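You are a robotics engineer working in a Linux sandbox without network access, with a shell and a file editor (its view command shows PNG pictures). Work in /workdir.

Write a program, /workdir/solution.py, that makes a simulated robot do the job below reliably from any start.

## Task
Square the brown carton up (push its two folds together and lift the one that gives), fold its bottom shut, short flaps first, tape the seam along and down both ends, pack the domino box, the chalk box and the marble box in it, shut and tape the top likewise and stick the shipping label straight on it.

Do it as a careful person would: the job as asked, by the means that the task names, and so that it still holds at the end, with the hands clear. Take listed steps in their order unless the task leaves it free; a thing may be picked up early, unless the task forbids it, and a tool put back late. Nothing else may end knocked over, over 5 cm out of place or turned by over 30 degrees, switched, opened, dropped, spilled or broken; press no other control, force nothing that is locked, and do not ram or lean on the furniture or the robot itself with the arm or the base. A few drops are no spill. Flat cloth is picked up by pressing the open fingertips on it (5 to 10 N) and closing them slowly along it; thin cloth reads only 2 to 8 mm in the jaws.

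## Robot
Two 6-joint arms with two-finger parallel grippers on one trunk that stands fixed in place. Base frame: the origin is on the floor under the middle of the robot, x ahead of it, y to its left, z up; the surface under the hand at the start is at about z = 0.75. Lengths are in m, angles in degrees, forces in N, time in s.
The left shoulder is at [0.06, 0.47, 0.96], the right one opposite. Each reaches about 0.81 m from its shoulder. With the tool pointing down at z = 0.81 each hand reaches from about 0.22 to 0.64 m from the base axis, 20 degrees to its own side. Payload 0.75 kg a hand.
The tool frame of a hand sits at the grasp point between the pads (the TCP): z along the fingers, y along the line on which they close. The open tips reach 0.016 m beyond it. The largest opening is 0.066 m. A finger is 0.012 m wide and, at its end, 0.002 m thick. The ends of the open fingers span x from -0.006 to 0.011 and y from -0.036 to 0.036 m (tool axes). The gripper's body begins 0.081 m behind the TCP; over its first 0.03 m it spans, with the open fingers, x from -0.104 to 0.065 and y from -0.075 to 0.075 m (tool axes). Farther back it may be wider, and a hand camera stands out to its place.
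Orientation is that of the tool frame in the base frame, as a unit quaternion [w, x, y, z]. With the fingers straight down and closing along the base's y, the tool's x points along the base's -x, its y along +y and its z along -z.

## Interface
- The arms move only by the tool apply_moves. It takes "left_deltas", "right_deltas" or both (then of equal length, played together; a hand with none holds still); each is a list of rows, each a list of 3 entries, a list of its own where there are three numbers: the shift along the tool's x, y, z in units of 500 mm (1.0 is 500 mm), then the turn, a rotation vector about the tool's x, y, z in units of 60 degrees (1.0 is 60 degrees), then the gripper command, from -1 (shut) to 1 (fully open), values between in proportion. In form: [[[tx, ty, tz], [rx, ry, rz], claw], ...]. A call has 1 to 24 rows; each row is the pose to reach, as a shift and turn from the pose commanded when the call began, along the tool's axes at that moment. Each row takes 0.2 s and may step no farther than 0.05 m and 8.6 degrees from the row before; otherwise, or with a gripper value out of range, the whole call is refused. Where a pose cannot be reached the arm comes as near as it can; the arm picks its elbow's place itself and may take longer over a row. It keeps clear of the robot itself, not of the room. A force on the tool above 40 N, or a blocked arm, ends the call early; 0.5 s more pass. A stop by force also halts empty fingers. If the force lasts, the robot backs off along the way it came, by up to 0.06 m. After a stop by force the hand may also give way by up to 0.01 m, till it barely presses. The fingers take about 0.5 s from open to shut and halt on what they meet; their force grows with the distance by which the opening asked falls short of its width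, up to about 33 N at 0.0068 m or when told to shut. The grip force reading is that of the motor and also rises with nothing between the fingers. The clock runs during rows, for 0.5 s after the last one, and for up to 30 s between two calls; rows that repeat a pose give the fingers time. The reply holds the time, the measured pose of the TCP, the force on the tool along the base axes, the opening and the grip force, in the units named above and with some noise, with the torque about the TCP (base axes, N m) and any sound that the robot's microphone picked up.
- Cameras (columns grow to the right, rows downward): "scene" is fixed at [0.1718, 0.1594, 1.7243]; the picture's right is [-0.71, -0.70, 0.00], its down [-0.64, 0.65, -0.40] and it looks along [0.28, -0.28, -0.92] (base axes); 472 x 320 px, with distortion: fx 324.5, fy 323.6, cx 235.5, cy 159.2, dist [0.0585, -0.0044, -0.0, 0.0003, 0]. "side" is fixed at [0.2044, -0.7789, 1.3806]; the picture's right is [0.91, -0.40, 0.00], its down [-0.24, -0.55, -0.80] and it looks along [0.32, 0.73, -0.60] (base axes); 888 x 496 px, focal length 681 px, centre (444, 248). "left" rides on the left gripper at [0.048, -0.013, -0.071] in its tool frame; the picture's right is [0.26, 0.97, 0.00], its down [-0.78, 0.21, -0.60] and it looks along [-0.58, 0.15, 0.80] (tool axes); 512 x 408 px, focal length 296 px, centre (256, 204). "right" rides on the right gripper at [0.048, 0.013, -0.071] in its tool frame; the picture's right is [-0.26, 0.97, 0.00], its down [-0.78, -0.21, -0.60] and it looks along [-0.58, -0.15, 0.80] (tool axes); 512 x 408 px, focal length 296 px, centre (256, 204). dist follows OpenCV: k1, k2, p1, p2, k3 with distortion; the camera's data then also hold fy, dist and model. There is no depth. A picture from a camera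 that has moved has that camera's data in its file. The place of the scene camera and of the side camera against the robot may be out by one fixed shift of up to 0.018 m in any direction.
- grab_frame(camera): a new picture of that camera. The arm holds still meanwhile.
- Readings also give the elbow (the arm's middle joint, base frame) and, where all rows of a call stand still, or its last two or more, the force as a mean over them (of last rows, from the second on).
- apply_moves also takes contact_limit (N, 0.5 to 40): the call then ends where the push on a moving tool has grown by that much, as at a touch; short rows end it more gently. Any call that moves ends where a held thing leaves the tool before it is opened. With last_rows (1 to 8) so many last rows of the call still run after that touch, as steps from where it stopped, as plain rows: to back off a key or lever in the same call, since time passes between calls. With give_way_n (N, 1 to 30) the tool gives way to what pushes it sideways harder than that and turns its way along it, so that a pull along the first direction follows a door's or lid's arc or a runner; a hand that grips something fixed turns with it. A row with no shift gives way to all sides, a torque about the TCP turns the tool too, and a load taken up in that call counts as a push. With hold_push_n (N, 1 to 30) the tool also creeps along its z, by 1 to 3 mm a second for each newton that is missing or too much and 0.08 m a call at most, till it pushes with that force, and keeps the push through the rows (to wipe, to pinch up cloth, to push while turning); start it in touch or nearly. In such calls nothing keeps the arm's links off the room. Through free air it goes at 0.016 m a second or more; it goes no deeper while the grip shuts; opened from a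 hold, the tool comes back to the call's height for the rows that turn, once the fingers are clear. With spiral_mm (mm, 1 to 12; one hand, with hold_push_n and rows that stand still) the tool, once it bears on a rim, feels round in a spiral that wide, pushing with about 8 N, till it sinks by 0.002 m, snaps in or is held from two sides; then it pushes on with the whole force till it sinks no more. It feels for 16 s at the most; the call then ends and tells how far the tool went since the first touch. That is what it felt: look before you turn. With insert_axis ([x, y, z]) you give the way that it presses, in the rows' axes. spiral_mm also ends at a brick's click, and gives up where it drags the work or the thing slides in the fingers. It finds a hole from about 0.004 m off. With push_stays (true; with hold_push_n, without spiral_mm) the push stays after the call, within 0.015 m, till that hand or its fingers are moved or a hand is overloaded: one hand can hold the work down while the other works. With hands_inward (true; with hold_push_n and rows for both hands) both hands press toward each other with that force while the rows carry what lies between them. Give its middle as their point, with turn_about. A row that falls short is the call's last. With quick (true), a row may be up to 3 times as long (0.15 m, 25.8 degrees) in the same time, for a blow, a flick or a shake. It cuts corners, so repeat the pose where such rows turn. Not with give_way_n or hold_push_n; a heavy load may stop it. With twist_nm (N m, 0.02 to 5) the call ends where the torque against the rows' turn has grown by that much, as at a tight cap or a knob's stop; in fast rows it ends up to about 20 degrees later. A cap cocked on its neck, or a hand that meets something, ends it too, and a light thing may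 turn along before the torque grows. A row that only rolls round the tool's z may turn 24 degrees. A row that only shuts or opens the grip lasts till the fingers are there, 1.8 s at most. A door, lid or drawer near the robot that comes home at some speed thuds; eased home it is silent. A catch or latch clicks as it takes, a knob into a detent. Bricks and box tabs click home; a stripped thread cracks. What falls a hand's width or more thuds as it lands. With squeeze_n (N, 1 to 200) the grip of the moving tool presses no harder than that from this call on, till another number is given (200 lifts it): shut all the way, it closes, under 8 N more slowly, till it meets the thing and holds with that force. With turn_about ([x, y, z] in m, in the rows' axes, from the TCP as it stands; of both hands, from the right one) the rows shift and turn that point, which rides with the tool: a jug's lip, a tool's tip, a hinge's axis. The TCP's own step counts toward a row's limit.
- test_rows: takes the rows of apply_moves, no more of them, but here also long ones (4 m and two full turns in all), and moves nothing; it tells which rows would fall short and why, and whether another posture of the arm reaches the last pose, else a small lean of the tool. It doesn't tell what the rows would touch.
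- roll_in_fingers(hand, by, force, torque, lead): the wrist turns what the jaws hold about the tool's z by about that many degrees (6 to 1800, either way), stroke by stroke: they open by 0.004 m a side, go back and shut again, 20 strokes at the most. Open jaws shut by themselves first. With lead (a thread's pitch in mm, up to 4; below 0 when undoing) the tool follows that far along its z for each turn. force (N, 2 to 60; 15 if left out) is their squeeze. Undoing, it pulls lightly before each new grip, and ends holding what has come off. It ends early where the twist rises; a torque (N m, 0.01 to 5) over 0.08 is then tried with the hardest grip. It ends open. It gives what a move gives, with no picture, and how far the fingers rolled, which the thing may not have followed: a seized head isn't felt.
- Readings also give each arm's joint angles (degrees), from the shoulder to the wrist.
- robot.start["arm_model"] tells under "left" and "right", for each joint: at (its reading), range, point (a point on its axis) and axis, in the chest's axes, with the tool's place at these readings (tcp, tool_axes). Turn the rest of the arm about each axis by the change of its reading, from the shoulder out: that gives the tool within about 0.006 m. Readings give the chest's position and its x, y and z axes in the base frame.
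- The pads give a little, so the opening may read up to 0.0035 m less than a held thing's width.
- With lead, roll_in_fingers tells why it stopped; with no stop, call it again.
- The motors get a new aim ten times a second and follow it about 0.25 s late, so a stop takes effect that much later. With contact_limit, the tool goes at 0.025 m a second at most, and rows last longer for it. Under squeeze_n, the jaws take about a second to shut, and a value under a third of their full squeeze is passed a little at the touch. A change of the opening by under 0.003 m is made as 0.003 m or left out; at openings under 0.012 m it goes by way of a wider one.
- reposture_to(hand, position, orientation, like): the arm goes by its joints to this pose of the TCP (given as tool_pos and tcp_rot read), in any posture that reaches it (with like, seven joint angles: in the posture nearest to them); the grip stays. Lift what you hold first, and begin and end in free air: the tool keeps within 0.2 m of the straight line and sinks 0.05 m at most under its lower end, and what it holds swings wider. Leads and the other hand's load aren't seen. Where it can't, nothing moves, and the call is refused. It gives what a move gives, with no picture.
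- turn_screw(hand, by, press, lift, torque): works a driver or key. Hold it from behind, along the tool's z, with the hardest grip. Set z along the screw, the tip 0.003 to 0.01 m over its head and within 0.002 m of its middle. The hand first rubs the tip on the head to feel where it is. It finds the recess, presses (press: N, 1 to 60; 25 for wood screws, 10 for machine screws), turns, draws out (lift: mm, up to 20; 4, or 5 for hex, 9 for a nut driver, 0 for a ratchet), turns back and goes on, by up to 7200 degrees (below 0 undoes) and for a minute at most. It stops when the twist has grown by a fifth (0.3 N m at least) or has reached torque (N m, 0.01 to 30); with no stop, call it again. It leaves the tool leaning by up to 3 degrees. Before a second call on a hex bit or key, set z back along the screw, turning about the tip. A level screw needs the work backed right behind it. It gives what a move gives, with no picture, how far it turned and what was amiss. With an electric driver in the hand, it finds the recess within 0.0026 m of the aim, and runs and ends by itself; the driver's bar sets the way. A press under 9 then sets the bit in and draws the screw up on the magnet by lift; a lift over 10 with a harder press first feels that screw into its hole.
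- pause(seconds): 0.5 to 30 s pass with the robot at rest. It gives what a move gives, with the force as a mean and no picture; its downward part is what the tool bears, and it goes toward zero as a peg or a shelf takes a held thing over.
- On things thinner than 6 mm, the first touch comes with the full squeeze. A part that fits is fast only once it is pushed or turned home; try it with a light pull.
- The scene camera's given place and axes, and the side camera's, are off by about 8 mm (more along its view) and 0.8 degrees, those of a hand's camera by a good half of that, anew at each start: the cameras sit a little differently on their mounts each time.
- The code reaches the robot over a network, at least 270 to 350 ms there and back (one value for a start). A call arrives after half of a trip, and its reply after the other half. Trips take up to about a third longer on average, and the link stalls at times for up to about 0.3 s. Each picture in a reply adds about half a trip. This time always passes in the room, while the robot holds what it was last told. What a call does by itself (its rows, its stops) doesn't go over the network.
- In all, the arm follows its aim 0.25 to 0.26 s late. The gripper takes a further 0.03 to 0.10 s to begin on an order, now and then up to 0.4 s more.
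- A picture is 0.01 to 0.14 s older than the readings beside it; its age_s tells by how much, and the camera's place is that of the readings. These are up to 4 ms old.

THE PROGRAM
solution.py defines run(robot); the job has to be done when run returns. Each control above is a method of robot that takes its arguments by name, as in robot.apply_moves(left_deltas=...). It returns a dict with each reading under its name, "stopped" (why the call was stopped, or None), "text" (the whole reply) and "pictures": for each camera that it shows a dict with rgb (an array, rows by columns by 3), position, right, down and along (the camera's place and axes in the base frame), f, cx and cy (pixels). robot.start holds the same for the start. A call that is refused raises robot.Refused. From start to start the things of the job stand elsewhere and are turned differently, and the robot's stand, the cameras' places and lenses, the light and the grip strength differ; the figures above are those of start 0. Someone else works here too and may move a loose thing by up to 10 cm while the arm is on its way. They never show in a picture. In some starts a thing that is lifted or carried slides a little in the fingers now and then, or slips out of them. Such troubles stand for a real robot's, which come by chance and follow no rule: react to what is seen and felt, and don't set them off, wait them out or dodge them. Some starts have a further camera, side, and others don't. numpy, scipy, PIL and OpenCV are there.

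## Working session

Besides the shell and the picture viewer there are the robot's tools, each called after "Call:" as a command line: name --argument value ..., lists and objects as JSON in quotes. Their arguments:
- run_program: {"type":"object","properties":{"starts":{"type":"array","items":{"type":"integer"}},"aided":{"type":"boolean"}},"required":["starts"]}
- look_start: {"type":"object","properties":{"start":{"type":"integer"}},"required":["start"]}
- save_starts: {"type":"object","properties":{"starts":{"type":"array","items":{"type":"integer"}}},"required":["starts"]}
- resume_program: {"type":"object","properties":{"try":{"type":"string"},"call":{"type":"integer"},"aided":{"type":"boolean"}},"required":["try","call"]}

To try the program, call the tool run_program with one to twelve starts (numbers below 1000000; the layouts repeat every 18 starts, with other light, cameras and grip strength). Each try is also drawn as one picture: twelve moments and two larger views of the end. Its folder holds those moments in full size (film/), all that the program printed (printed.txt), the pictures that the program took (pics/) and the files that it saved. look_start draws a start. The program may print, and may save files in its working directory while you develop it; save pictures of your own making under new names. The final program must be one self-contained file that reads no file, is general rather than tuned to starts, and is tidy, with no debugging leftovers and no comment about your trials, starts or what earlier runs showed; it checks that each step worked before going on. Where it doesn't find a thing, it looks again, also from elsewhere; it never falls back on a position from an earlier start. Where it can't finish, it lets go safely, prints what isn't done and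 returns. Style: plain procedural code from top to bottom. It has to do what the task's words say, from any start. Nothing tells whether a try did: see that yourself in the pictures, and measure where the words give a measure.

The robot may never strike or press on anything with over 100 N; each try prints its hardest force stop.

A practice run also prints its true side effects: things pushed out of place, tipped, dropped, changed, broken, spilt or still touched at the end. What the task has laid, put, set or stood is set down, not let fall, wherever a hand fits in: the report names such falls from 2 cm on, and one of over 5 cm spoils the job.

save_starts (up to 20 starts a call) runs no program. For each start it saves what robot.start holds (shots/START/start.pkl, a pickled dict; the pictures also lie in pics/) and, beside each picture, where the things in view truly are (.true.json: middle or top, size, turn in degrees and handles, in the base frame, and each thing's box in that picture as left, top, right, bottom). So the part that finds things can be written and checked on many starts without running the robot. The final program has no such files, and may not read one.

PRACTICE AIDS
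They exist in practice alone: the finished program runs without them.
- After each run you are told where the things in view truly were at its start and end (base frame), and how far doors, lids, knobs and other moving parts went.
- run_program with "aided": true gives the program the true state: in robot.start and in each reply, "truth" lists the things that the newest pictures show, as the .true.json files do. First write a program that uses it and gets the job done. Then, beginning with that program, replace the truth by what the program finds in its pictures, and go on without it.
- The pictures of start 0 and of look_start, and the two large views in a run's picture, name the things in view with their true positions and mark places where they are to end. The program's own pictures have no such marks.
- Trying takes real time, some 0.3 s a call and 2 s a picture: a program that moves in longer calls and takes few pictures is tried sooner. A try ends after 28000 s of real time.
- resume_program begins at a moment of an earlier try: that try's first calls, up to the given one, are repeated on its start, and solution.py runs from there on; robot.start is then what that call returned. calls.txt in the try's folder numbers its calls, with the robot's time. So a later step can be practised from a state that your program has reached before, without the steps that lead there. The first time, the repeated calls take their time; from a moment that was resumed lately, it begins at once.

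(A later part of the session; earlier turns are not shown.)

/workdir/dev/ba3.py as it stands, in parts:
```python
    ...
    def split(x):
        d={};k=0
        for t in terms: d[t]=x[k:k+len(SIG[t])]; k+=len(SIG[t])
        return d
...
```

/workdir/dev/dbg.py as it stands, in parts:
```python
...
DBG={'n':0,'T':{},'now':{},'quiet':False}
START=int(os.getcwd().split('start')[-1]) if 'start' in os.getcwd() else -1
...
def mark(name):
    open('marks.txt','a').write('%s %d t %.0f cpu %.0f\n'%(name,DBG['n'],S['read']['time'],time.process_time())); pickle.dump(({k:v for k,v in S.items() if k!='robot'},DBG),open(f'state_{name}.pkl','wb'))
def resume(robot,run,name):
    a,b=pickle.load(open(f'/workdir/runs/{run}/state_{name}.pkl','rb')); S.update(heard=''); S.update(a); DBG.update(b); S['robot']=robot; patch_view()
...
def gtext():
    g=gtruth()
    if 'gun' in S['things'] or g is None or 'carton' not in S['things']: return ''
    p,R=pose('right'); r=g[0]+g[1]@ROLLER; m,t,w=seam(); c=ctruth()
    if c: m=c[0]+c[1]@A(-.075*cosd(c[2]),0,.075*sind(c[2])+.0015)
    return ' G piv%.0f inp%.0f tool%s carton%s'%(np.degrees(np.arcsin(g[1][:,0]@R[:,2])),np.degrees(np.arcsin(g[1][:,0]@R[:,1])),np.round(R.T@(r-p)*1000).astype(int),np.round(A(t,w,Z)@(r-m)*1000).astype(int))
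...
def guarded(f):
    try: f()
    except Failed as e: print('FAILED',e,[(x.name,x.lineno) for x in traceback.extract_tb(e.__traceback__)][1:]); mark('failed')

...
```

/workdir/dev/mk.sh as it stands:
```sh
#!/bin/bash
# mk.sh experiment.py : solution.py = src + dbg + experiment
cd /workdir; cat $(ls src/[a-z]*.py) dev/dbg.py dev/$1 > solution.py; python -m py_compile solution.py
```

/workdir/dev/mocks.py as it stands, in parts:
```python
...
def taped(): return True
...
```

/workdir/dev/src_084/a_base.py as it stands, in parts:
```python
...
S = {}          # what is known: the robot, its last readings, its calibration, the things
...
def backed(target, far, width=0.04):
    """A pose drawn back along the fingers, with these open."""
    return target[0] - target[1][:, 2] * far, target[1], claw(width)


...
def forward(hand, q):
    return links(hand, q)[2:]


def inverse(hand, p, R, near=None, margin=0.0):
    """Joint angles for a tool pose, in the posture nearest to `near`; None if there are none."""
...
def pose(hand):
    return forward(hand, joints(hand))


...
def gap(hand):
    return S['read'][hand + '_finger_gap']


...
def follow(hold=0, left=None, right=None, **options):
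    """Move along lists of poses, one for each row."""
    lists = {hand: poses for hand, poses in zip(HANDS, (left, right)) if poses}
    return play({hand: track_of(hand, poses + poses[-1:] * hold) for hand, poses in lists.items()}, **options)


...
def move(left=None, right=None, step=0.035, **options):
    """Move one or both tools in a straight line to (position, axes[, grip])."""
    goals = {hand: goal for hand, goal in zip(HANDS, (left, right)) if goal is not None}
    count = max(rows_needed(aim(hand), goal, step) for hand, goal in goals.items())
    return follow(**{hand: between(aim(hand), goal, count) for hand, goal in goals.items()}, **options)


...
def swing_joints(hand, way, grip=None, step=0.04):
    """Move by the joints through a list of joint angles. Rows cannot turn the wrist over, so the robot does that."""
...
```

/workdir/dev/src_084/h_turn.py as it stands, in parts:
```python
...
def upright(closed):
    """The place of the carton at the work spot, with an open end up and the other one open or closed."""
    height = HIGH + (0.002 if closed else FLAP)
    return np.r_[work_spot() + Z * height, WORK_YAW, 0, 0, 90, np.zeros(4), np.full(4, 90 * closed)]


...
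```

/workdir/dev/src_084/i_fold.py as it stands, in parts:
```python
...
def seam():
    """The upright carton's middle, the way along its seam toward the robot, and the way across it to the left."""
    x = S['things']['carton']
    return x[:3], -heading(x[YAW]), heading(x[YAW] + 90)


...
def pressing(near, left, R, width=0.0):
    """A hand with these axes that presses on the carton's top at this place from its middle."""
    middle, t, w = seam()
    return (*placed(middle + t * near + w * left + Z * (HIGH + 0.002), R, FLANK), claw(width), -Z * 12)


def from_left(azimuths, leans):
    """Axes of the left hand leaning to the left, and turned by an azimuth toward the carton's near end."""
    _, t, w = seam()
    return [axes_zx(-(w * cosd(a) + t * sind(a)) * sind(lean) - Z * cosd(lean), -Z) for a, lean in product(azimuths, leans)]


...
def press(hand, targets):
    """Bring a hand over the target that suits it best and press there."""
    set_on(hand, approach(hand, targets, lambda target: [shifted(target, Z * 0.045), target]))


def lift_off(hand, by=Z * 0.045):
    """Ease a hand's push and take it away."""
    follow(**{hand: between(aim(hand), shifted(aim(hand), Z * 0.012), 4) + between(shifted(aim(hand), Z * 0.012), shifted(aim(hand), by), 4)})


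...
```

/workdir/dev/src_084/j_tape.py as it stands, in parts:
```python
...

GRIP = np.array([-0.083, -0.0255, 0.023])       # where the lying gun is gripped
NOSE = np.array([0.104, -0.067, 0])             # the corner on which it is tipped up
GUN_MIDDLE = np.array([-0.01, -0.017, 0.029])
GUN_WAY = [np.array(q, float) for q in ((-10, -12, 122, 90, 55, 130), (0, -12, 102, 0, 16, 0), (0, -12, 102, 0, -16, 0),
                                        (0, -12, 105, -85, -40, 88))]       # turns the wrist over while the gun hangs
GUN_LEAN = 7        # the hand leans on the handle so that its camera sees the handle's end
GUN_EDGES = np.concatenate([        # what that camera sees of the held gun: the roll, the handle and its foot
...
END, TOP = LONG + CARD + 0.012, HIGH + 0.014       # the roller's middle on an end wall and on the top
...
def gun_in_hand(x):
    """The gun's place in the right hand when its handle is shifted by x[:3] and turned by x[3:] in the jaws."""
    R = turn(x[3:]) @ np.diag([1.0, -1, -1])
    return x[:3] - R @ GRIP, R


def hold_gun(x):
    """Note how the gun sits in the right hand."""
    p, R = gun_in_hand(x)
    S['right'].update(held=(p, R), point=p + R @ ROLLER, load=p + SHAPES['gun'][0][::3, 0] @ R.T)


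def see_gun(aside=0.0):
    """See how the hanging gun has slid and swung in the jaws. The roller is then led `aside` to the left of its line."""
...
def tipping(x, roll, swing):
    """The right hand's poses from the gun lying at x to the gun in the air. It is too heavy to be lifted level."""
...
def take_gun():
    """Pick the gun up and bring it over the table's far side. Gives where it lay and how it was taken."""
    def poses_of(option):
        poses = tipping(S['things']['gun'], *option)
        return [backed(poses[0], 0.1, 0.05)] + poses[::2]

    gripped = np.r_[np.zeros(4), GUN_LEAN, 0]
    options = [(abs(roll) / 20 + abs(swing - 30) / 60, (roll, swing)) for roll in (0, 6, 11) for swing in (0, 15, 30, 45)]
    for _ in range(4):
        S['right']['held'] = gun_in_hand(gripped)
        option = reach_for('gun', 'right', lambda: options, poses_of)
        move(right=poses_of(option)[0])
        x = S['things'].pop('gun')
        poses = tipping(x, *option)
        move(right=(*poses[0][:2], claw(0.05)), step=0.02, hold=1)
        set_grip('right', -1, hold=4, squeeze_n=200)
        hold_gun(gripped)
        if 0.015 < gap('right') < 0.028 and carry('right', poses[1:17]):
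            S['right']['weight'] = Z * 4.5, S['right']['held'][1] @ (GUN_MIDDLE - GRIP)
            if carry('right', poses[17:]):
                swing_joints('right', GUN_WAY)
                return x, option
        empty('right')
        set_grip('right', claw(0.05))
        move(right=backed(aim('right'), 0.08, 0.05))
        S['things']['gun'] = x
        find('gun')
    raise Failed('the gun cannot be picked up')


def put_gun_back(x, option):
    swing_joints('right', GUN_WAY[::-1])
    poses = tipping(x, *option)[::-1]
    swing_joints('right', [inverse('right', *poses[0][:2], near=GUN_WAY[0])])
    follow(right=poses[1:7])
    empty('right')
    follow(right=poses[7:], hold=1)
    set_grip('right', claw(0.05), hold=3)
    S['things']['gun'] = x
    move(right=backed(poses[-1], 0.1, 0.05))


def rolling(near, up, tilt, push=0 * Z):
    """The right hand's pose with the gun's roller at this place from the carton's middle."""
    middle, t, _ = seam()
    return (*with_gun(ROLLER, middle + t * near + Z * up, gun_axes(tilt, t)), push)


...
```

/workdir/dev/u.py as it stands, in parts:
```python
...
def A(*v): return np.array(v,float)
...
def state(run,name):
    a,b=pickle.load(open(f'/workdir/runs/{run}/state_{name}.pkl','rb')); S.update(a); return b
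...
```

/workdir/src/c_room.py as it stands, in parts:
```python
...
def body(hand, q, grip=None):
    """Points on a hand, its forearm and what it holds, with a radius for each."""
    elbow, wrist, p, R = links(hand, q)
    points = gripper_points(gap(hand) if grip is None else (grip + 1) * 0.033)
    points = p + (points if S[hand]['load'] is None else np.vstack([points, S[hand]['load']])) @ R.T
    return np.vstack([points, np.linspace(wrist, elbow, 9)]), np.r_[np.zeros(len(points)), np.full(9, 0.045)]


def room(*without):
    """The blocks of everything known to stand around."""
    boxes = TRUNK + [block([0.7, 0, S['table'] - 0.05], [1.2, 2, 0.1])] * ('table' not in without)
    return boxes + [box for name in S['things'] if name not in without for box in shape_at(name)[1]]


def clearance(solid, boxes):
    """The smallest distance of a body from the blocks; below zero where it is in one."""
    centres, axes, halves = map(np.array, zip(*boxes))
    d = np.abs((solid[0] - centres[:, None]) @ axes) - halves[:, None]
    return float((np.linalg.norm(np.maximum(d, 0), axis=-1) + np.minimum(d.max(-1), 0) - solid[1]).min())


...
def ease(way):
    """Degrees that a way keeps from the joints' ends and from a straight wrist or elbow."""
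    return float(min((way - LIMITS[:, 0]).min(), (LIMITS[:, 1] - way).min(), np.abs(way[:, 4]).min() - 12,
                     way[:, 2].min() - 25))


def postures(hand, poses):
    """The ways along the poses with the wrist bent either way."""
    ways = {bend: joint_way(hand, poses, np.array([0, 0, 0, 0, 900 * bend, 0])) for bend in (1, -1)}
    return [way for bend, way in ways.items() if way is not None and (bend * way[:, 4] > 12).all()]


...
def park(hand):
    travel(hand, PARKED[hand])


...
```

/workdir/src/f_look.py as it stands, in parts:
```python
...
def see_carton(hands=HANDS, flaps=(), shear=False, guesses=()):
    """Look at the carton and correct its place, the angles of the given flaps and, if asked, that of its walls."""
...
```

View /workdir/v/a.png

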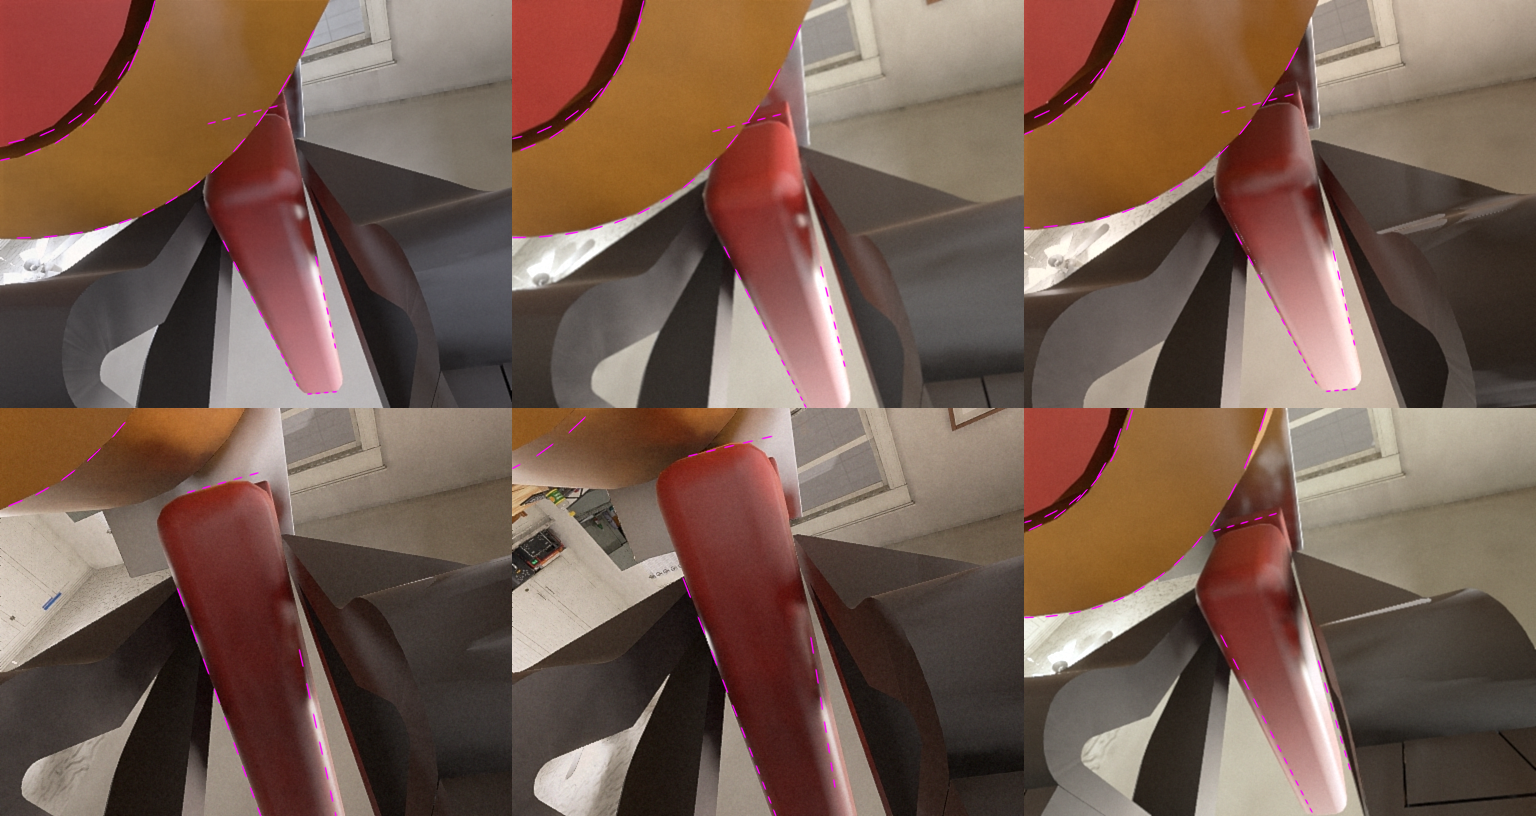

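```bash
cd /workdir; cp -r src dev/src_087; sed -i 's/^GRIP = np.array(\[-0.083, -0.0255, 0.023\])/GRIP = np.array([-0.085, -0.0255, 0.019])/; s/^GUN_LEAN = 7 /GUN_LEAN = 12/' src/j_tape.py; cat > dev/q7.py <<'E'
exec(open('/workdir/dev/u.py').read())
b=state('087_start24','fold_long_flaps1')
hold_gun(np.r_[np.zeros(4),GUN_LEAN,0])
p,R0=S['right']['held']; com=p+R0@GUN_MIDDLE; print(com)
def ty(q): return np.cross(com,forward('right',q)[1].T@(-Z*4.5))[1]
def solve(q):
    c=[np.r_[q[:2],v,q[3:]] for v in range(50,150)]; return min(c,key=lambda q:abs(ty(q)))
def show(way):
    for a,b in zip(way,way[1:]):
        L=np.linspace(a,b,9); print(np.round(a),np.round([ty(q) for q in L],2),'c%.0f'%min(1000*clearance(body('right',q,-.3),room('gun')) for q in L), np.round(forward('right',a)[0],2))
for run in ('087_start24','086_start0','086_start1','087_start22','087_start23','084_start9'):
    state(run,'fold_long_flaps1'); hold_gun(np.r_[np.zeros(4),GUN_LEAN,0]); x=S['things']['gun']
    for roll,swing in ((0,30),(11,30)):
        P=tipping(x,roll,swing)
        for w in postures('right',P): print(run,np.round(x,2),roll,np.round(w[0]),np.round(w[-1]),np.round([ty(q) for q in w[[12,14,16,-1]]],2))
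W=[solve(A(*q)) for q in ((-10,-12,0,90,55,130),(-5,-12,0,90,20,90),(0,-12,0,45,16,45),(0,-12,0,0,16,0),(0,-12,0,0,-16,0),(0,-12,0,-85,-40,88))]
show(W+[W[-1]])
E
python dev/q7.py
```

```text
[ 0.0713 -0.0085 -0.0254]
087_start24 [ 0.47 -0.44  0.75 16.54] 0 [ -0.  26. 115.  -5.  50. 166.] [-27.  26. 109.  74. 110. 150.] [-0.14 -0.08 -0.02 -0.01]
087_start24 [ 0.47 -0.44  0.75 16.54] 11 [ -6.  28. 112.   7.  55. 152.] [-27.  26. 109.  74. 110. 150.] [-0.12 -0.07 -0.02 -0.01]
086_start0 [  0.44  -0.52   0.75 368.5 ] 0 [-13.  24. 121.  -6.  47. 163.] [-41.  26. 111.  69. 113. 148.] [-0.14 -0.08 -0.02 -0.01]
086_start0 [  0.44  -0.52   0.75 368.5 ] 11 [-19.  26. 117.   5.  53. 148.] [-41.  26. 111.  69. 113. 148.] [-0.12 -0.07 -0.02 -0.01]
086_start1 [ 0.39 -0.38  0.76 10.22] 11 [  4.  18. 132.  14.  44. 162.] [-25.  11. 137.  78. 102. 140.] [-0.12 -0.07 -0.02 -0.01]
087_start22 [  0.51  -0.53   0.76 371.87] 0 [-13.  32. 102.  -6.  57. 159.] [-35.  35.  90.  76. 115. 160.] [-0.14 -0.08 -0.02 -0.01]
087_start22 [  0.51  -0.53   0.76 371.87] 11 [-17.  35.  97.   4.  64. 147.] [-35.  35.  90.  76. 115. 160.] [-0.12 -0.07 -0.02 -0.01]
084_start9 [ 0.4  -0.46  0.76 10.1 ] 0 [ -5.  17. 132.  -4.  43. 169.] [-37.  17. 126.  69. 110. 142.] [-0.14 -0.08 -0.02 -0.01]
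084_start9 [ 0.4  -0.46  0.76 10.1 ] 11 [-11.  19. 129.   8.  47. 152.] [-37.  17. 126.  69. 110. 142.] [-0.12 -0.07 -0.02 -0.01]
[-10. -12. 122.  90.  55. 130.] [-0.  0.  0.  0.  0.  0.  0.  0. -0.] c123 [ 0.47 -0.38  1.12]
[ -5. -12. 123.  90.  20.  90.] [-0.    0.01  0.02  0.02  0.02  0.02  0.01  0.01  0.  ] c172 [ 0.52 -0.44  1.09]
[  0. -12.  90.  45.  16.  45.] [ 0.   -0.01 -0.02 -0.03 -0.03 -0.03 -0.02 -0.01  0.  ] c336 [ 0.55 -0.43  1.33]
[  0. -12.  66.   0.  16.   0.] [0. 0. 0. 0. 0. 0. 0. 0. 0.] c245 [ 0.49 -0.47  1.51]
[  0. -12.  98.   0. -16.   0.] [ 0.    0.03  0.05  0.07  0.07  0.07  0.05  0.03 -0.  ] c245 [ 0.54 -0.47  1.36]
[  0. -12.  81. -85. -40.  88.] [-0. -0. -0. -0. -0. -0. -0. -0. -0.] c314 [ 0.48 -0.34  1.44]
```

```bash
cd /workdir; cat dev/dry.py; cat dev/all.txt; cat dev/e64.py | tail -20; cat dev/e57.py | tail -20; wc dev/mocks.py
```

```text
# dry.py eN.py run:mark [run:mark ...] [-v] : runs stages() of an experiment on a kinematic mock
import sys,os,traceback,builtins
exec(open('/workdir/dev/u.py').read())
os.makedirs('/tmp/dry',exist_ok=True); os.chdir('/tmp/dry')
exec(open('/workdir/dev/dbg.py').read()); exec(open('/workdir/dev/'+sys.argv[1]).read())
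V='-v' in sys.argv; say=builtins.print
def where(): return '>'.join('%s:%d'%(x.name,x.lineno) for x in traceback.extract_stack()[:-2] if x.filename=='<string>' and x.name not in('<module>','follow','move','sweep','shift','swing_joints','stages','travel','move_exactly'))
def play(tracks,**o):
    worst={}; q5=99; lim=99; parts={n:shape_at(n)[1] for n in S['things'] if n!='carton' and n not in IGNORE}; parts['trunk']=TRUNK
    for k in range(max(map(len,tracks.values()))):
        for h,tr in tracks.items(): S[h]['aim'],S[h]['grip'],S[h]['push']=tr[min(k,len(tr)-1)]
        B={h:body(h,S[h]['aim'],S[h]['grip']) for h in HANDS}
        for h in tracks:
            q=S[h]['aim']; q5=min(q5,abs(q[4])); lim=min(lim,(q-LIMITS[:,0]).min(),(LIMITS[:,1]-q).min(),q[2]-20)
            for n,b in parts.items(): worst[h[0]+':'+n]=min(worst.get(h[0]+':'+n,9),clearance(B[h],b))
        worst['arms']=min(worst.get('arms',9),apart(*B.values()))
    DBG['t']=DBG.get('t',0)+max(map(len,tracks.values()))*.2+1
    bad=' '.join('%s=%.0f'%(k,v*1000) for k,v in worst.items() if v<0.012)+(' q5=%.0f'%q5 if q5<17 and 'travel' not in str(traceback.extract_stack()) else '')+(' lim=%.0f'%lim if lim<6 else '')
    flip=len(tracks)==1 and 'swing_joints' in str(traceback.extract_stack()) and q5<17
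    if flip and not V and bad.strip().startswith('q5'): return True
    if 'worst' in DBG:
        for k,v in [(k,v*1000) for k,v in worst.items()]+[('q5',99 if flip else q5),('lim',lim)]:
            if v<DBG['worst'].get(k,(25,))[0]: DBG['worst'][k]=(v,where().split('>')[-1])
    elif bad.strip() or V: say('   ',where(),bad,[np.round(S[h]['aim']).astype(int).tolist() for h in tracks])
    return True
IGNORE=set()
def call(n,**k): return S['read']
_move=move
def move(*a,**k):
    S['heard']='rip'+' snap'*('cut_tape' in str(traceback.extract_stack())); return _move(*a,**k)
def joints(h): return S[h]['aim']
def gap(h): return (S[h]['grip']+1)*.033
def sync(h): pass
def reposture(h,q,c): S[h]["aim"]=q
def picture(h): return None
def see_carton_again(shots): pass
def see_carton(hands=HANDS,*a,**k):
    for hand in hands: look(hand,points_of('carton')[::6],0.4,32,unit([-0.3,-SIDE[hand],0]))
def locate(name,shots): return True
rep=side=scene=mark=lambda *a,**k:None
if os.path.exists('/workdir/dev/mocks.py'): exec(open('/workdir/dev/mocks.py').read())
for arg in sys.argv[2:]:
    if arg[0]=='-': continue
    r,m=arg.split(':'); S.clear(); state(r,m); patch_view(); DBG['t']=0; t0=time.process_time(); say(r)
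    try: stages(); say('    ok, robot time %.0f cpu %.0f'%(DBG['t'],time.process_time()-t0))
    except Failed as e: say('    FAILED',[(x.name,x.lineno) for x in traceback.extract_tb(e.__traceback__)][2:],e)
009_start0:survey 009_start1:survey 060_start2:survey 060_start3:survey 060_start4:survey 060_start5:survey 060_start6:survey 009_start7:survey 060_start8:survey 084_start9:survey1 084_start13:survey1 084_start17:survey1
def stages():
    DBG['worst']={}
    for n,s in STEPS[1:]: s()
    say('   ',{k:(round(v[0]),v[1]) for k,v in DBG['worst'].items() if v[0]<12})

def see_gun(aside=0): hold_gun(A(.003,0,.004,0,float(os.environ.get('PIV',4.5)),0))
def taped():
    see_carton(); middle,t,w=seam()
    for hand, out in (('left', t), ('right', -t)):
        points = middle + out * (LONG + CARD) + np.outer((0.022, 0.03, 0.038), Z)
        look(hand, np.vstack([points - w * 0.06, points + w * 0.06]), 0.25, 50, out)
    return True
def stages():
    for closed in (False,True):
        S['things']['carton']=upright(closed); note_flaps(near=90,far=90,left=90,right=90)
        for h in HANDS: S[h]['aim']=PARKED[h]
        hold_seam(); taken=take_gun(); lay_tape(); put_gun_back(*taken); taped()
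    for n in ITEMS: del S['things'][n]
    stick_label()
  29  108 1455 dev/mocks.py
```

```bash
cd /workdir; cat > dev/q8.py <<'E'
exec(open('/workdir/dev/u.py').read())
for arg in open('dev/all.txt').read().split():
    state(*arg.split(':')); S['things']['carton']=upright(False); x=S['things']['gun']; print(arg,np.round(x,2))
    for lean in (7,12):
        S['right'].update(held=gun_in_hand(np.r_[np.zeros(4),lean,0]),load=None); s=''
        for roll in (0,8,16,22):
            best={}
            for swing in (0,15,30,45,60):
                P=tipping(x,roll,swing); P=[backed(P[0],.1,.05)]+P[::2]
                for w in postures('right',P):
                    c=min(clearance(body('right',q,-.3),room('gun')) for q in w)
                    k='+' if w[0,4]>0 else '-'
                    if ease(w)>best.get(k,(-99,))[0] and c>0: best[k]=(ease(w),swing,c)
            s+=' r%d:'%roll+' '.join('%s%.0f/%d'%(k,v[0],v[1]) for k,v in best.items())
        print('    ',lean,s)
E
python dev/q8.py
```

```text
009_start0:survey [  0.44  -0.52   0.75 369.37]
     7  r0:+16/45 r8:+27/45 r16:+35/60 -5/45 r22:+35/60 -8/45
     12  r0:+13/45 r8:+24/45 r16:+32/60 r22:+33/60 -5/60
009_start1:survey [ 0.39 -0.38  0.75  9.63]
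     7  r0: r8:+7/15 r16:+19/30 -11/45 r22:+27/30 -12/45
     12  r0: r8:+6/15 r16:+17/30 -9/45 r22:+25/45 -10/45
060_start2:survey [ 0.46 -0.52  0.76 10.21]
     7  r0:+16/45 r8:+26/45 r16:+33/60 -5/45 r22:+33/60 -8/45
     12  r0:+14/45 r8:+24/45 r16:+31/60 r22:+32/60 -5/60
060_start3:survey [ 0.5  -0.45  0.76  9.05]
     7  r0:+4/15 r8:+15/30 r16:+23/30 -8/45 r22:+29/45 -12/45
     12  r0: r8:+13/30 r16:+21/30 -6/45 r22:+26/45 -10/45
060_start4:survey [ 0.51 -0.53  0.76 11.83]
     7  r0:+18/45 r8:+27/60 r16:+28/60 -4/45 r22:+28/60 -8/45
     12  r0:+16/45 r8:+24/60 r16:+27/60 r22:+27/60 -5/60
060_start5:survey [  0.56  -0.64   0.76 369.02]
     7  r0:+18/60 r8:+18/60 r16:+18/60 r22:+18/60 -5/45
     12  r0:+17/60 r8:+17/60 r16:+17/60 r22:+11/60
060_start6:survey [ 0.46 -0.43  0.76 14.58]
     7  r0:+8/30 r8:+19/30 r16:+28/45 -7/45 r22:+33/60 -11/45
     12  r0:+7/30 r8:+17/30 r16:+25/45 -4/45 r22:+31/60 -8/45
009_start7:survey [ 0.5  -0.46  0.76  9.79]
     7  r0:+7/15 r8:+17/30 r16:+25/45 -7/45 r22:+30/60 -11/45
     12  r0:+6/30 r8:+15/30 r16:+22/45 -5/45 r22:+27/60 -9/45
060_start8:survey [ 0.5  -0.43  0.76  8.47]
     7  r0: r8:+11/15 r16:+20/30 -9/45 r22:+26/45 -13/45
     12  r0: r8:+10/30 r16:+18/30 -7/45 r22:+23/45 -11/45
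084_start9:survey1 [ 0.4  -0.46  0.76 10.1 ]
     7  r0:+8/30 r8:+21/45 r16:+31/45 -6/45 r22:+32/45 -10/45
     12  r0:+6/30 r8:+18/45 r16:+28/45 -4/45 r22:+30/60 -8/60
084_start13:survey1 [ 0.46 -0.58  0.76 13.94]
     7  r0:+27/60 r8:+29/60 r16:+29/60 r22:+29/60 -5/60
     12  r0:+24/60 r8:+28/60 r16:+28/60 r22:+28/60
084_start17:survey1 [  0.39  -0.56   0.75 369.42]
     7  r0:+24/60 r8:+31/60 r16:+33/60 r22:+33/60 -5/60
     12  r0:+20/60 r8:+30/60 r16:+30/60 r22:+30/60
```

```bash
cd /workdir; sed -i 's/com=p+R0@GUN_MIDDLE; print(com)/com=R0@(GUN_MIDDLE-[GRIP[0],GRIP[1],.029]); print(com)/' dev/q7.py; python dev/q7.py | tail -12
```

```text
086_start0 [  0.44  -0.52   0.75 368.5 ] 11 [-19.  26. 117.   5.  53. 148.] [-41.  26. 111.  69. 113. 148.] [-0.11 -0.05  0.    0.  ]
086_start1 [ 0.39 -0.38  0.76 10.22] 11 [  4.  18. 132.  14.  44. 162.] [-25.  11. 137.  78. 102. 140.] [-0.11 -0.05  0.    0.  ]
087_start22 [  0.51  -0.53   0.76 371.87] 0 [-13.  32. 102.  -6.  57. 159.] [-35.  35.  90.  76. 115. 160.] [-0.12 -0.06  0.   -0.  ]
087_start22 [  0.51  -0.53   0.76 371.87] 11 [-17.  35.  97.   4.  64. 147.] [-35.  35.  90.  76. 115. 160.] [-0.11 -0.05  0.   -0.  ]
084_start9 [ 0.4  -0.46  0.76 10.1 ] 0 [ -5.  17. 132.  -4.  43. 169.] [-37.  17. 126.  69. 110. 142.] [-0.12 -0.06 -0.    0.  ]
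084_start9 [ 0.4  -0.46  0.76 10.1 ] 11 [-11.  19. 129.   8.  47. 152.] [-37.  17. 126.  69. 110. 142.] [-0.11 -0.05  0.    0.  ]
[-10. -12. 115.  90.  55. 130.] [ 0.  0.  0.  0.  0.  0.  0. -0. -0.] c167 [ 0.48 -0.38  1.17]
[ -5. -12. 115.  90.  20.  90.] [-0.    0.    0.01  0.01  0.01  0.01  0.    0.    0.  ] c192 [ 0.54 -0.44  1.16]
[  0. -12.  90.  45.  16.  45.] [ 0.   -0.01 -0.01 -0.02 -0.02 -0.02 -0.02 -0.01  0.  ] c329 [ 0.55 -0.43  1.33]
[  0. -12.  74.   0.  16.   0.] [ 0.  0.  0. -0.  0.  0. -0.  0. -0.] c229 [ 0.52 -0.47  1.45]
[  0. -12. 106.   0. -16.   0.] [-0.    0.03  0.05  0.06  0.07  0.06  0.05  0.03 -0.  ] c229 [ 0.55 -0.47  1.29]
[  0. -12.  91. -85. -40.  88.] [-0. -0. -0. -0. -0. -0. -0. -0. -0.] c246 [ 0.5  -0.34  1.36]
```

```bash
cd /workdir; python - <<'E'
import re
s=open('src/j_tape.py').read()
a=s.index('GUN_WAY = ['); b=s.index('GUN_LEAN =')
s=s[:a]+'''GUN_WAY = np.array([(-10, -12, 115, 90, 55, 130), (-5, -12, 115, 90, 20, 90), (0, -12, 90, 45, 16, 45), (0, -12, 74, 0, 16, 0),
                    (0, -12, 106, 0, -16, 0), (0, -12, 95, -85, -40, 88.0)])        # turns the wrist over, the gun on edge
'''+s[b:]
s=s.replace("for roll in (0, 6, 11) for swing in (0, 15, 30, 45)]","for roll in (0, 6, 11) for swing in (0, 15, 30, 45, 60)]")
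s=s.replace("""                swing_joints('right', GUN_WAY)
                return x, option
""","""                way = [S['right']['aim'], *(GUN_WAY if S['right']['aim'][4] > 0 else GUN_WAY[-1:])]
                swing_joints('right', way[1:])
                return x, option, way
""")
s=s.replace("""def put_gun_back(x, option):
    swing_joints('right', GUN_WAY[::-1])
    poses = tipping(x, *option)[::-1]
    swing_joints('right', [inverse('right', *poses[0][:2], near=GUN_WAY[0])])
    follow(right=poses[1:7])
""","""def put_gun_back(x, option, way):
    swing_joints('right', way[::-1])
    poses = tipping(x, *option)[::-1]
    follow(right=poses[:7])
""")
open('src/j_tape.py','w').write(s)
E
cat dev/full.py > dev/e66.py; cat >> dev/e66.py <<'E'
def tq():
    p,R=pose('right'); return R.T@np.array(S['read']['right_torque'])
def part():
    see_carton(['right']); take_gun()
    t=seam()[1]
    swing_joints('right', [inverse('right', *rolling(-END - 0.025, 0.13, 10)[:2], near=GUN_WAY[-1])])
    see_gun(); mark('gun')
    for tilt,f in ((14,8),(30,8),(42,8),(50,9),(50,13),(14,16)):
        try:
            move(right=rolling(-END - 0.02, 0.06, tilt), step=0.02, hold=1)
            see_gun()
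            move(right=rolling(-END - 0.014, -0.005, tilt), step=0.02, hold=2); t0=tq()
            S['heard']=''
            move(right=rolling(-END, -0.005, tilt, t * f), step=0.003, hold=3)
            print(tilt,f,'press',np.round(tq()-t0,2),gap('right'),S['heard'],gtext())
            move(right=rolling(-END, 0.03, tilt, t * f), step=0.006,hold=1)
            print('    roll',np.round(tq()-t0,2),gap('right'),S['heard'],gtext())
            if 'rip' in S['heard']: break
            move(right=rolling(-END - 0.02, 0.03, tilt), step=0.006)
        except Failed as e: print(tilt,f,e)
def run(robot):
    resume(robot,'087_start%d'%START,'fold_long_flaps1'); DBG['quiet']=True; guarded(part)
E
bash dev/mk.sh e66.py
```

```text
(no output)
```

Call:
resume_program --try "087_start24" --call 158 --aided true

```text
start 24: the program ran to its end; ended at 490 s after 64 calls; force stops 0; side effects: parcel back bottom is still touched; parcel front bottom is still touched; parcel gun is still touched; picture: runs/089_start24/film.png
truly, at the start (base frame, m): brown carton middle [0.438, -0.065, 0.752], turned -86.0 degrees; domino box middle [0.583, 0.37, 0.773], turned 103.0 degrees; brown carton inside top [0.393, -0.068, 0.828], turned -86.0 degrees; chalk box middle [0.489, 0.37, 0.77], turned 110.0 degrees; marble box middle [0.514, 0.262, 0.778], turned 114.0 degrees; shipping label middle [0.375, 0.312, 0.831], turned 106.0 degrees; brown carton left bottom flap middle [0.351, -0.036, 0.758], turned to 0.0 degrees (shut 90.0, open 0.0); brown carton front bottom flap middle [0.349, -0.071, 0.752], turned to 0.0 degrees (shut 90.0, open 0.0); brown carton left wall middle [0.435, -0.03, 0.758], turned to 2.0 degrees (shut 90.0, open 0.0); brown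 carton left top flap middle [0.52, -0.024, 0.758], turned to 0.0 degrees (shut 90.0, open 0.0); brown carton back bottom flap middle [0.36, -0.221, 0.761], turned to 0.0 degrees (shut 90.0, open 0.0); brown carton front top flap middle [0.526, -0.059, 0.752], turned to 0.0 degrees (shut 90.0, open 0.0); label feeder middle [0.35, 0.305, 0.793], turned 106.0 degrees; brown carton back wall middle [0.448, -0.215, 0.761], turned to 178.0 degrees (shut 90.0, open 0.0); brown carton back top flap middle [0.537, -0.209, 0.761], turned to 0.0 degrees (shut 90.0, open 0.0); black packing board middle [0.481, 0.305, 0.753], turned 106.0 degrees
truly, at the end (base frame, m): brown carton middle [0.417, -0.102, 0.876], turned 156.0 degrees; domino box middle [0.583, 0.37, 0.773], turned 103.0 degrees; brown carton inside top [0.386, -0.172, 0.921], turned 156.0 degrees; chalk box middle [0.489, 0.37, 0.77], turned 110.0 degrees; marble box middle [0.514, 0.262, 0.778], turned 114.0 degrees; shipping label middle [0.375, 0.312, 0.831], turned 106.0 degrees; brown carton right bottom flap middle [0.319, -0.143, 0.923], turned to 90.0 degrees (shut 90.0, open 0.0); brown carton right wall middle [0.284, -0.128, 0.876], turned to 90.2 degrees (shut 90.0, open 0.0); brown carton front bottom flap middle [0.402, -0.137, 0.927], turned to 90.3 degrees (shut 90.0, open 0.0); brown carton back bottom flap middle [0.371, -0.208, 0.927], turned to 90.3 degrees (shut 90.0, open 0.0); red tape gun middle [0.602, -0.251, 1.021], turned 136.0 degrees; brown carton back wall middle [0.356, -0.243, 0.876], turned to 89.8 degrees (shut 90.0, open 0.0); brown carton left bottom flap middle [0.454, -0.203, 0.923], turned to 90.0 degrees (shut 90.0, open 0.0); brown carton front top flap middle [0.417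, -0.103, 0.788], turned to 1.6 degrees (shut 90.0, open 0.0); brown carton back top flap middle [0.356, -0.243, 0.788], turned to -0.0 degrees (shut 90.0, open 0.0); brown carton left wall middle [0.489, -0.218, 0.876], turned to 90.2 degrees (shut 90.0, open 0.0)
truly, parts that move: brown carton left bottom flap turns from 90 (shut) to 0 (open) degrees: 0 at the start, 0 to 102.5 on the way, 90 at the end; brown carton front bottom flap turns from 90 (shut) to 0 (open) degrees: 0 at the start, 0 to 90.3 on the way, 90.3 at the end; brown carton left wall turns from 90 (shut) to 0 (open) degrees: 2 at the start, 2 to 135 on the way, 90.2 at the end; brown carton left top flap turns from 90 (shut) to 0 (open) degrees: 0 at the start, 0 to 0 on the way, -0 at the end; brown carton back bottom flap turns from 90 (shut) to 0 (open) degrees: 0 at the start, -1.7 to 90.3 on the way, 90.3 at the end; brown carton front top flap turns from 90 (shut) to 0 (open) degrees: 0 at the start, -2.2 to 1.6 on the way, 1.6 at the end; brown carton back wall turns from 90 (shut) to 0 (open) degrees: 178 at the start, 45 to 178 on the way, 89.8 at the end; brown carton back top flap turns from 90 (shut) to 0 (open) degrees: 0 at the start, -0.1 to 3.9 on the way, -0 at the end
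14 8 press [-0.25 -0.03 -0.58] 0.0228   G piv-10 inp-6 tool[188  18 -53] carton[-125   10  -10]
    roll [-0.35 -0.25 -0.46] 0.0231   G piv-9 inp-8 tool[189  12 -50] carton[-128   11   21]
30 8 press [-0.01  0.16 -0.65] 0.0216   G piv-4 inp-6 tool[196  19 -37] carton[-126    3  -12]
    roll [-0.39  0.   -0.37] 0.0222   G piv-4 inp-7 tool[198  13 -36] carton[-126    4   19]
42 8 press [-0.05  0.07 -0.46] 0.0216   G piv-2 inp-6 tool[202  16 -33] carton[-126   -1  -14]
    roll [-0.35  0.08 -0.31] 0.0216   G piv-3 inp-7 tool[201  14 -34] carton[-127   -4   19]
50 9 press [-0.11  0.12 -0.52] 0.0207   G piv-1 inp-4 tool[202  21 -27] carton[-127   17  -10]
    roll [-0.4  -0.05 -0.48] 0.0216   G piv0 inp-6 tool[203  15 -25] carton[-125   20   17]
50 13 press [-0.08  0.19 -0.65] 0.0225   G piv1 inp-9 tool[205   4 -23] carton[-126   26  -23]
    roll [-0.41  0.07 -0.56] 0.0231   G piv1 inp-11 tool[205  -1 -23] carton[-127   25    7]
14 16 press [ 0.29  0.19 -1.01] 0.0252   G piv2 inp-16 tool[209 -19 -20] carton[-125   22  -20]
    roll [-0.04  0.03 -0.9 ] 0.0258   G piv2 inp-17 tool[208 -24 -21] carton[-126   20   12]
```

```bash
cd /workdir; grep see_gun runs/089_start24/log.txt; grep -E "take_gun|see_gun" runs/089_start24/trace.txt | sed 's/C\[.*G piv/G piv/' | grep piv | cut -c1-150 | head -12
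for d in runs/08[4-7]_*; do [ -f $d/log.txt ] && grep " see_gun " $d/log.txt | awk '{print $1}' | while read n; do echo -n "$d $n: "; awk -v n=$n '$1==n+2' $d/trace.txt | sed 's/.*G piv/piv/'; done; done | grep -v "start2[45]"
```

```text
177 see_gun [181.6  34.5 -45.6] piv -11.7  G piv-11 inp0 tool[183  38 -55] carton[-154    9  133]
180 see_gun [181.7  34.5 -46.1] piv -11.8  G piv-11 inp-0 tool[184  37 -56] carton[-150    4   60]
187 see_gun [188.1  34.5 -25.4] piv -5.7  G piv-5 inp-0 tool[192  36 -42] carton[-148   20   57]
194 see_gun [192.2  34.5 -17.7] piv -3.1  G piv-4 inp1 tool[196  39 -37] carton[-143    3   61]
201 see_gun [193.3  34.5 -30.3] piv -5.0  G piv-2 inp-0 tool[199  34 -32] carton[-148    0   58]
208 see_gun [192.4  34.5 -33.8] piv -7.2  G piv0 inp-3 tool[201  26 -26] carton[-151   19   33]
218 see_gun [197.8  34.5 -25. ] piv -3.2  G piv-0 inp-1 tool[205  31 -28] carton[-133   13  -42]
167 t=378 guarded>part>g>take_gun R [ 390 -480  776] e[2 0 4] F[1 0 9] g49.8 | G piv-10 inp3 tool[167  46 -37] carton[-281 -214 -101]
168 t=380 guarded>part>g>take_gun>set_grip R [ 391 -481  775] e[ 2 -1  2] F[0 0 8] g21.6 | G piv-10 inp3 tool[167  45 -38] carton[-281 -214 -101]
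169 t=384 guarded>part>g>take_gun>carry R [ 436 -452  890] e[ 2 -2  1] F[ 1 -1  0] g21.6 | G piv-11 inp2 tool[171  45 -48] carton[-286 -232 -107]
170 t=386 guarded>part>g>take_gun>carry R [ 417 -447 1003] e[ 2 -1  1] F[ 7 -4 -8] g21.9 | G piv-11 inp4 tool[169  50 -51] carton[-283 -234   27]
171 t=392 guarded>part>g>take_gun R [ 550 -434 1244] e[  33   36 -204] F[ 1  0 -8] g21.6 | G piv-11 inp0 tool[177  34 -58] carton[-155 -120  520]
172 t=396 guarded>part>g>take_gun R [ 516 -469 1451] e[-1  1  3] F[ 0 -1 -9] g21.6 | G piv-13 inp-1 tool[183  21 -60] carton[-204 -214  383]
173 t=398 guarded>part>g>take_gun>reposture  | G piv-12 inp0 tool[184  22 -58] carton[-236 -200  212]
174 t=401 guarded>part>g>take_gun R [ 506 -342 1331] e[ 2  0 -1] F[ 1  1 -7] g21.6 | G piv-11 inp0 tool[183  33 -59] carton[-137 -127  264]
176 t=404 guarded>part>g>see_gun>still_picture  | G piv-11 inp1 tool[182  40 -56] carton[-151    8  134]
179 t=409 guarded>part>g>see_gun>still_picture  | G piv-11 inp-0 tool[183  38 -56] carton[-150    4   61]
186 t=422 guarded>part>g>see_gun>still_picture  | G piv-5 inp-0 tool[192  36 -42] carton[-148   20   57]
193 t=436 guarded>part>g>see_gun>still_picture  | G piv-3 inp1 tool[197  40 -35] carton[-143    5   61]
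runs/084_start17 180: piv-4 inp-4 tool[184  17 -16] carton[-126   -2   -8]
runs/084_start17 250: piv-4 inp-3 tool[184  19 -14] carton[-126   -2   -4]
runs/084_start17 540: piv-3 inp-4 tool[185  15 -13] carton[-125    0   -9]
runs/084_start9 177: piv-1 inp-4 tool[190  22  -5] carton[-126   -2  -12]
runs/084_start9 496: piv-1 inp-6 tool[191  15  -7] carton[-128   -2  -15]
runs/086_start0 189: piv-5 inp-4 tool[185  24  -8] carton[-125    1   -5]
runs/086_start0 491: piv-5 inp-4 tool[185  23  -8] carton[-124   -1   -9]
runs/086_start1 157: piv-2 inp-3 tool[185  29  -2] carton[-125    2   -7]
runs/086_start1 471: piv-2 inp-5 tool[186  20  -5] carton[-127    6   -7]
runs/086_start3 180: piv-4 inp-5 tool[191  21  -8] carton[-127   -2   -7]
runs/086_start3 468: piv-5 inp-5 tool[191  21 -10] carton[-125    0   -9]
runs/087_start20 194: piv-6 inp-3 tool[189  27 -23] carton[-126   -1  -10]
runs/087_start20 515: piv-6 inp-4 tool[191  24 -25] carton[-126   -2  -11]
runs/087_start20 590: piv-5 inp-4 tool[194  24 -21] carton[-124   -3   -9]
runs/087_start22 191: piv-3 inp-5 tool[200  22 -19] carton[-127    6  -20]
runs/087_start23 212: piv-5 inp-4 tool[190   9 -23] carton[-127   -3  -10]
```

```bash
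cd /workdir; cat dev/full.py > dev/e67.py; cat >> dev/e67.py <<'E'
def strain(): return np.array(S['read']['right_torque']) @ seam()[2]
def go(tag,*a,**k):
    S['heard']=''; move(right=rolling(*a),**k); print(tag,'T%.2f'%(strain()-DBG.get('t0',0)),'g%.1f'%(gap('right')*1000),S['heard'],gtext()); return S['heard']
def part():
    see_carton(['right']); taken=take_gun()
    _,t,w=seam()
    swing_joints('right', [inverse('right', *rolling(-END - 0.025, 0.13, 10)[:2], near=GUN_WAY[-1])])
    see_gun(-.004); mark('gun')
    go('free',-END - 0.014, -0.005, 14, step=0.02, hold=1); DBG['t0']=strain()
    for f in (9,14,19):
        go('press%d'%f,-END, -0.005, 14, t * f, step=0.003, hold=2)
        if 'rip' in go('roll',-END, 0.017, 14, t * f, step=0.005, hold=1).rpartition('snap')[2]: break
    else: return
    go('ease',-END,0.035,14,t*8,step=.004,hold=1)
    for up in np.arange(.045,.1,.006):
        go('up%.3f'%up,-END,up,14,t*8,step=.006,hold=1)
        if abs(strain()-DBG['t0'])<.2: break
    go('over',-END+.034,up,12,step=.004)
    go('down',-END+.034,up-.004,8,-Z*7,step=.004)
    go('top',-.025,up-.004,-20,-Z*8,step=.008)
    lift_off('left', Z * 0.05 + w * 0.06 + t * 0.02)
    press('left', [pressing(0, 0.06, R) for R in from_left((9, 20, 32, -5), (49, 57))])
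    mark('half'); see_gun()
    go('top',0.06, TOP, -45, -Z * 9, step=0.008)
    go('top',END - 0.012, TOP, -56, -Z * 8, step=0.008, hold=1)
    go('c1',END + 0.008, TOP - 0.004, -54, step=0.004)
    go('c2',END + 0.006, TOP - 0.026, -54, step=0.004)
    go('c3',END, TOP - 0.026, -54, -t * 10, step=0.003)
    go('c4',END, -0.008, -54, -t * 10, step=0.006, hold=1)
    for tilt in (-48, -42, -36, -30, -24):
        if 'snap' in go('cut%d'%tilt,END, -0.008, tilt, -t * 9, step=0.006, hold=1): break
    go('off',END + 0.03, 0, -30, step=0.006, hold=1)
    go('up',END + 0.01, 0.12, -25)
    lift_off('left', Z * 0.1 + w * 0.1); park('left')
    put_gun_back(*taken); print(taped())
def run(robot):
    resume(robot,'087_start%d'%START,'fold_long_flaps1'); DBG['quiet']=True; guarded(part)
E
bash dev/mk.sh e67.py
```

```text
(no output)
```

Call:
resume_program --try "087_start24" --call 158 --aided true

```text
start 24: the program ran to its end; ended at 424 s after 26 calls; force stops 0; side effects: parcel back bottom is still touched; parcel front bottom is still touched; parcel gun is still touched; picture: runs/090_start24/film.png
truly, at the start (base frame, m): brown carton middle [0.438, -0.065, 0.752], turned -86.0 degrees; domino box middle [0.583, 0.37, 0.773], turned 103.0 degrees; brown carton inside top [0.393, -0.068, 0.828], turned -86.0 degrees; chalk box middle [0.489, 0.37, 0.77], turned 110.0 degrees; marble box middle [0.514, 0.262, 0.778], turned 114.0 degrees; shipping label middle [0.375, 0.312, 0.831], turned 106.0 degrees; brown carton left bottom flap middle [0.351, -0.036, 0.758], turned to 0.0 degrees (shut 90.0, open 0.0); brown carton front bottom flap middle [0.349, -0.071, 0.752], turned to 0.0 degrees (shut 90.0, open 0.0); brown carton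 left wall middle [0.435, -0.03, 0.758], turned to 2.0 degrees (shut 90.0, open 0.0); brown carton left top flap middle [0.52, -0.024, 0.758], turned to 0.0 degrees (shut 90.0, open 0.0); brown carton back bottom flap middle [0.36, -0.221, 0.761], turned to 0.0 degrees (shut 90.0, open 0.0); brown carton front top flap middle [0.526, -0.059, 0.752], turned to 0.0 degrees (shut 90.0, open 0.0); label feeder middle [0.35, 0.305, 0.793], turned 106.0 degrees; brown carton back wall middle [0.448, -0.215, 0.761], turned to 178.0 degrees (shut 90.0, open 0.0); brown carton back top flap middle [0.537, -0.209, 0.761], turned to 0.0 degrees (shut 90.0, open 0.0); black packing board middle [0.481, 0.305, 0.753], turned 106.0 degrees
truly, at the end (base frame, m): brown carton middle [0.417, -0.102, 0.876], turned 156.0 degrees; domino box middle [0.583, 0.37, 0.773], turned 103.0 degrees; brown carton inside top [0.386, -0.173, 0.921], turned 156.0 degrees; chalk box middle [0.489, 0.37, 0.77], turned 110.0 degrees; marble box middle [0.514, 0.262, 0.778], turned 114.0 degrees; shipping label middle [0.375, 0.312, 0.831], turned 106.0 degrees; brown carton right bottom flap middle [0.319, -0.143, 0.923], turned to 90.0 degrees (shut 90.0, open 0.0); brown carton right wall middle [0.284, -0.128, 0.876], turned to 90.2 degrees (shut 90.0, open 0.0); red tape gun middle [0.572, -0.245, 0.998], turned 138.0 degrees; brown carton front bottom flap middle [0.401, -0.137, 0.927], turned to 90.3 degrees (shut 90.0, open 0.0); brown carton back bottom flap middle [0.371, -0.208, 0.927], turned to 90.3 degrees (shut 90.0, open 0.0); brown carton back wall middle [0.356, -0.243, 0.876], turned to 89.8 degrees (shut 90.0, open 0.0); brown carton left bottom flap middle [0.454, -0.203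, 0.923], turned to 90.0 degrees (shut 90.0, open 0.0); brown carton right top flap middle [0.284, -0.128, 0.791], turned to -0.0 degrees (shut 90.0, open 0.0); brown carton front top flap middle [0.416, -0.103, 0.788], turned to 1.5 degrees (shut 90.0, open 0.0); brown carton left wall middle [0.489, -0.218, 0.876], turned to 90.3 degrees (shut 90.0, open 0.0)
truly, parts that move: brown carton left bottom flap turns from 90 (shut) to 0 (open) degrees: 0 at the start, 0 to 90 on the way, 90 at the end; brown carton front bottom flap turns from 90 (shut) to 0 (open) degrees: 0 at the start, 0 to 90.3 on the way, 90.3 at the end; brown carton left wall turns from 90 (shut) to 0 (open) degrees: 2 at the start, 2 to 90.3 on the way, 90.3 at the end; brown carton left top flap turns from 90 (shut) to 0 (open) degrees: 0 at the start, 0 to 0 on the way, 0 at the end; brown carton back bottom flap turns from 90 (shut) to 0 (open) degrees: 0 at the start, 0 to 90.3 on the way, 90.3 at the end; brown carton front top flap turns from 90 (shut) to 0 (open) degrees: 0 at the start, 0 to 1.5 on the way, 1.5 at the end; brown carton back wall turns from 90 (shut) to 0 (open) degrees: 178 at the start, 89.7 to 178 on the way, 89.8 at the end; brown carton back top flap turns from 90 (shut) to 0 (open) degrees: 0 at the start, 0 to 0.9 on the way, 0.1 at the end
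free T0.01 g21.9   G piv-10 inp1 tool[184  41 -53] carton[-141   -7   -7]
press9 T-0.57 g23.7   G piv-10 inp-8 tool[190  12 -50] carton[-126   -3  -16]
roll T-0.37 g24.0   G piv-9 inp-9 tool[191   9 -50] carton[-126   -3    4]
press14 T-0.77 g25.2   G piv-8 inp-14 tool[194  -8 -44] carton[-127    4  -21]
roll T-0.74 g25.5   G piv-7 inp-15 tool[193 -10 -43] carton[-127    4   -4]
press19 T-0.98 g27.3   G piv-5 inp-19 tool[194 -25 -38] carton[-126   11  -26]
roll T-0.95 g27.9   G piv-5 inp-20 tool[193 -30 -37] carton[-128   11  -10]
```

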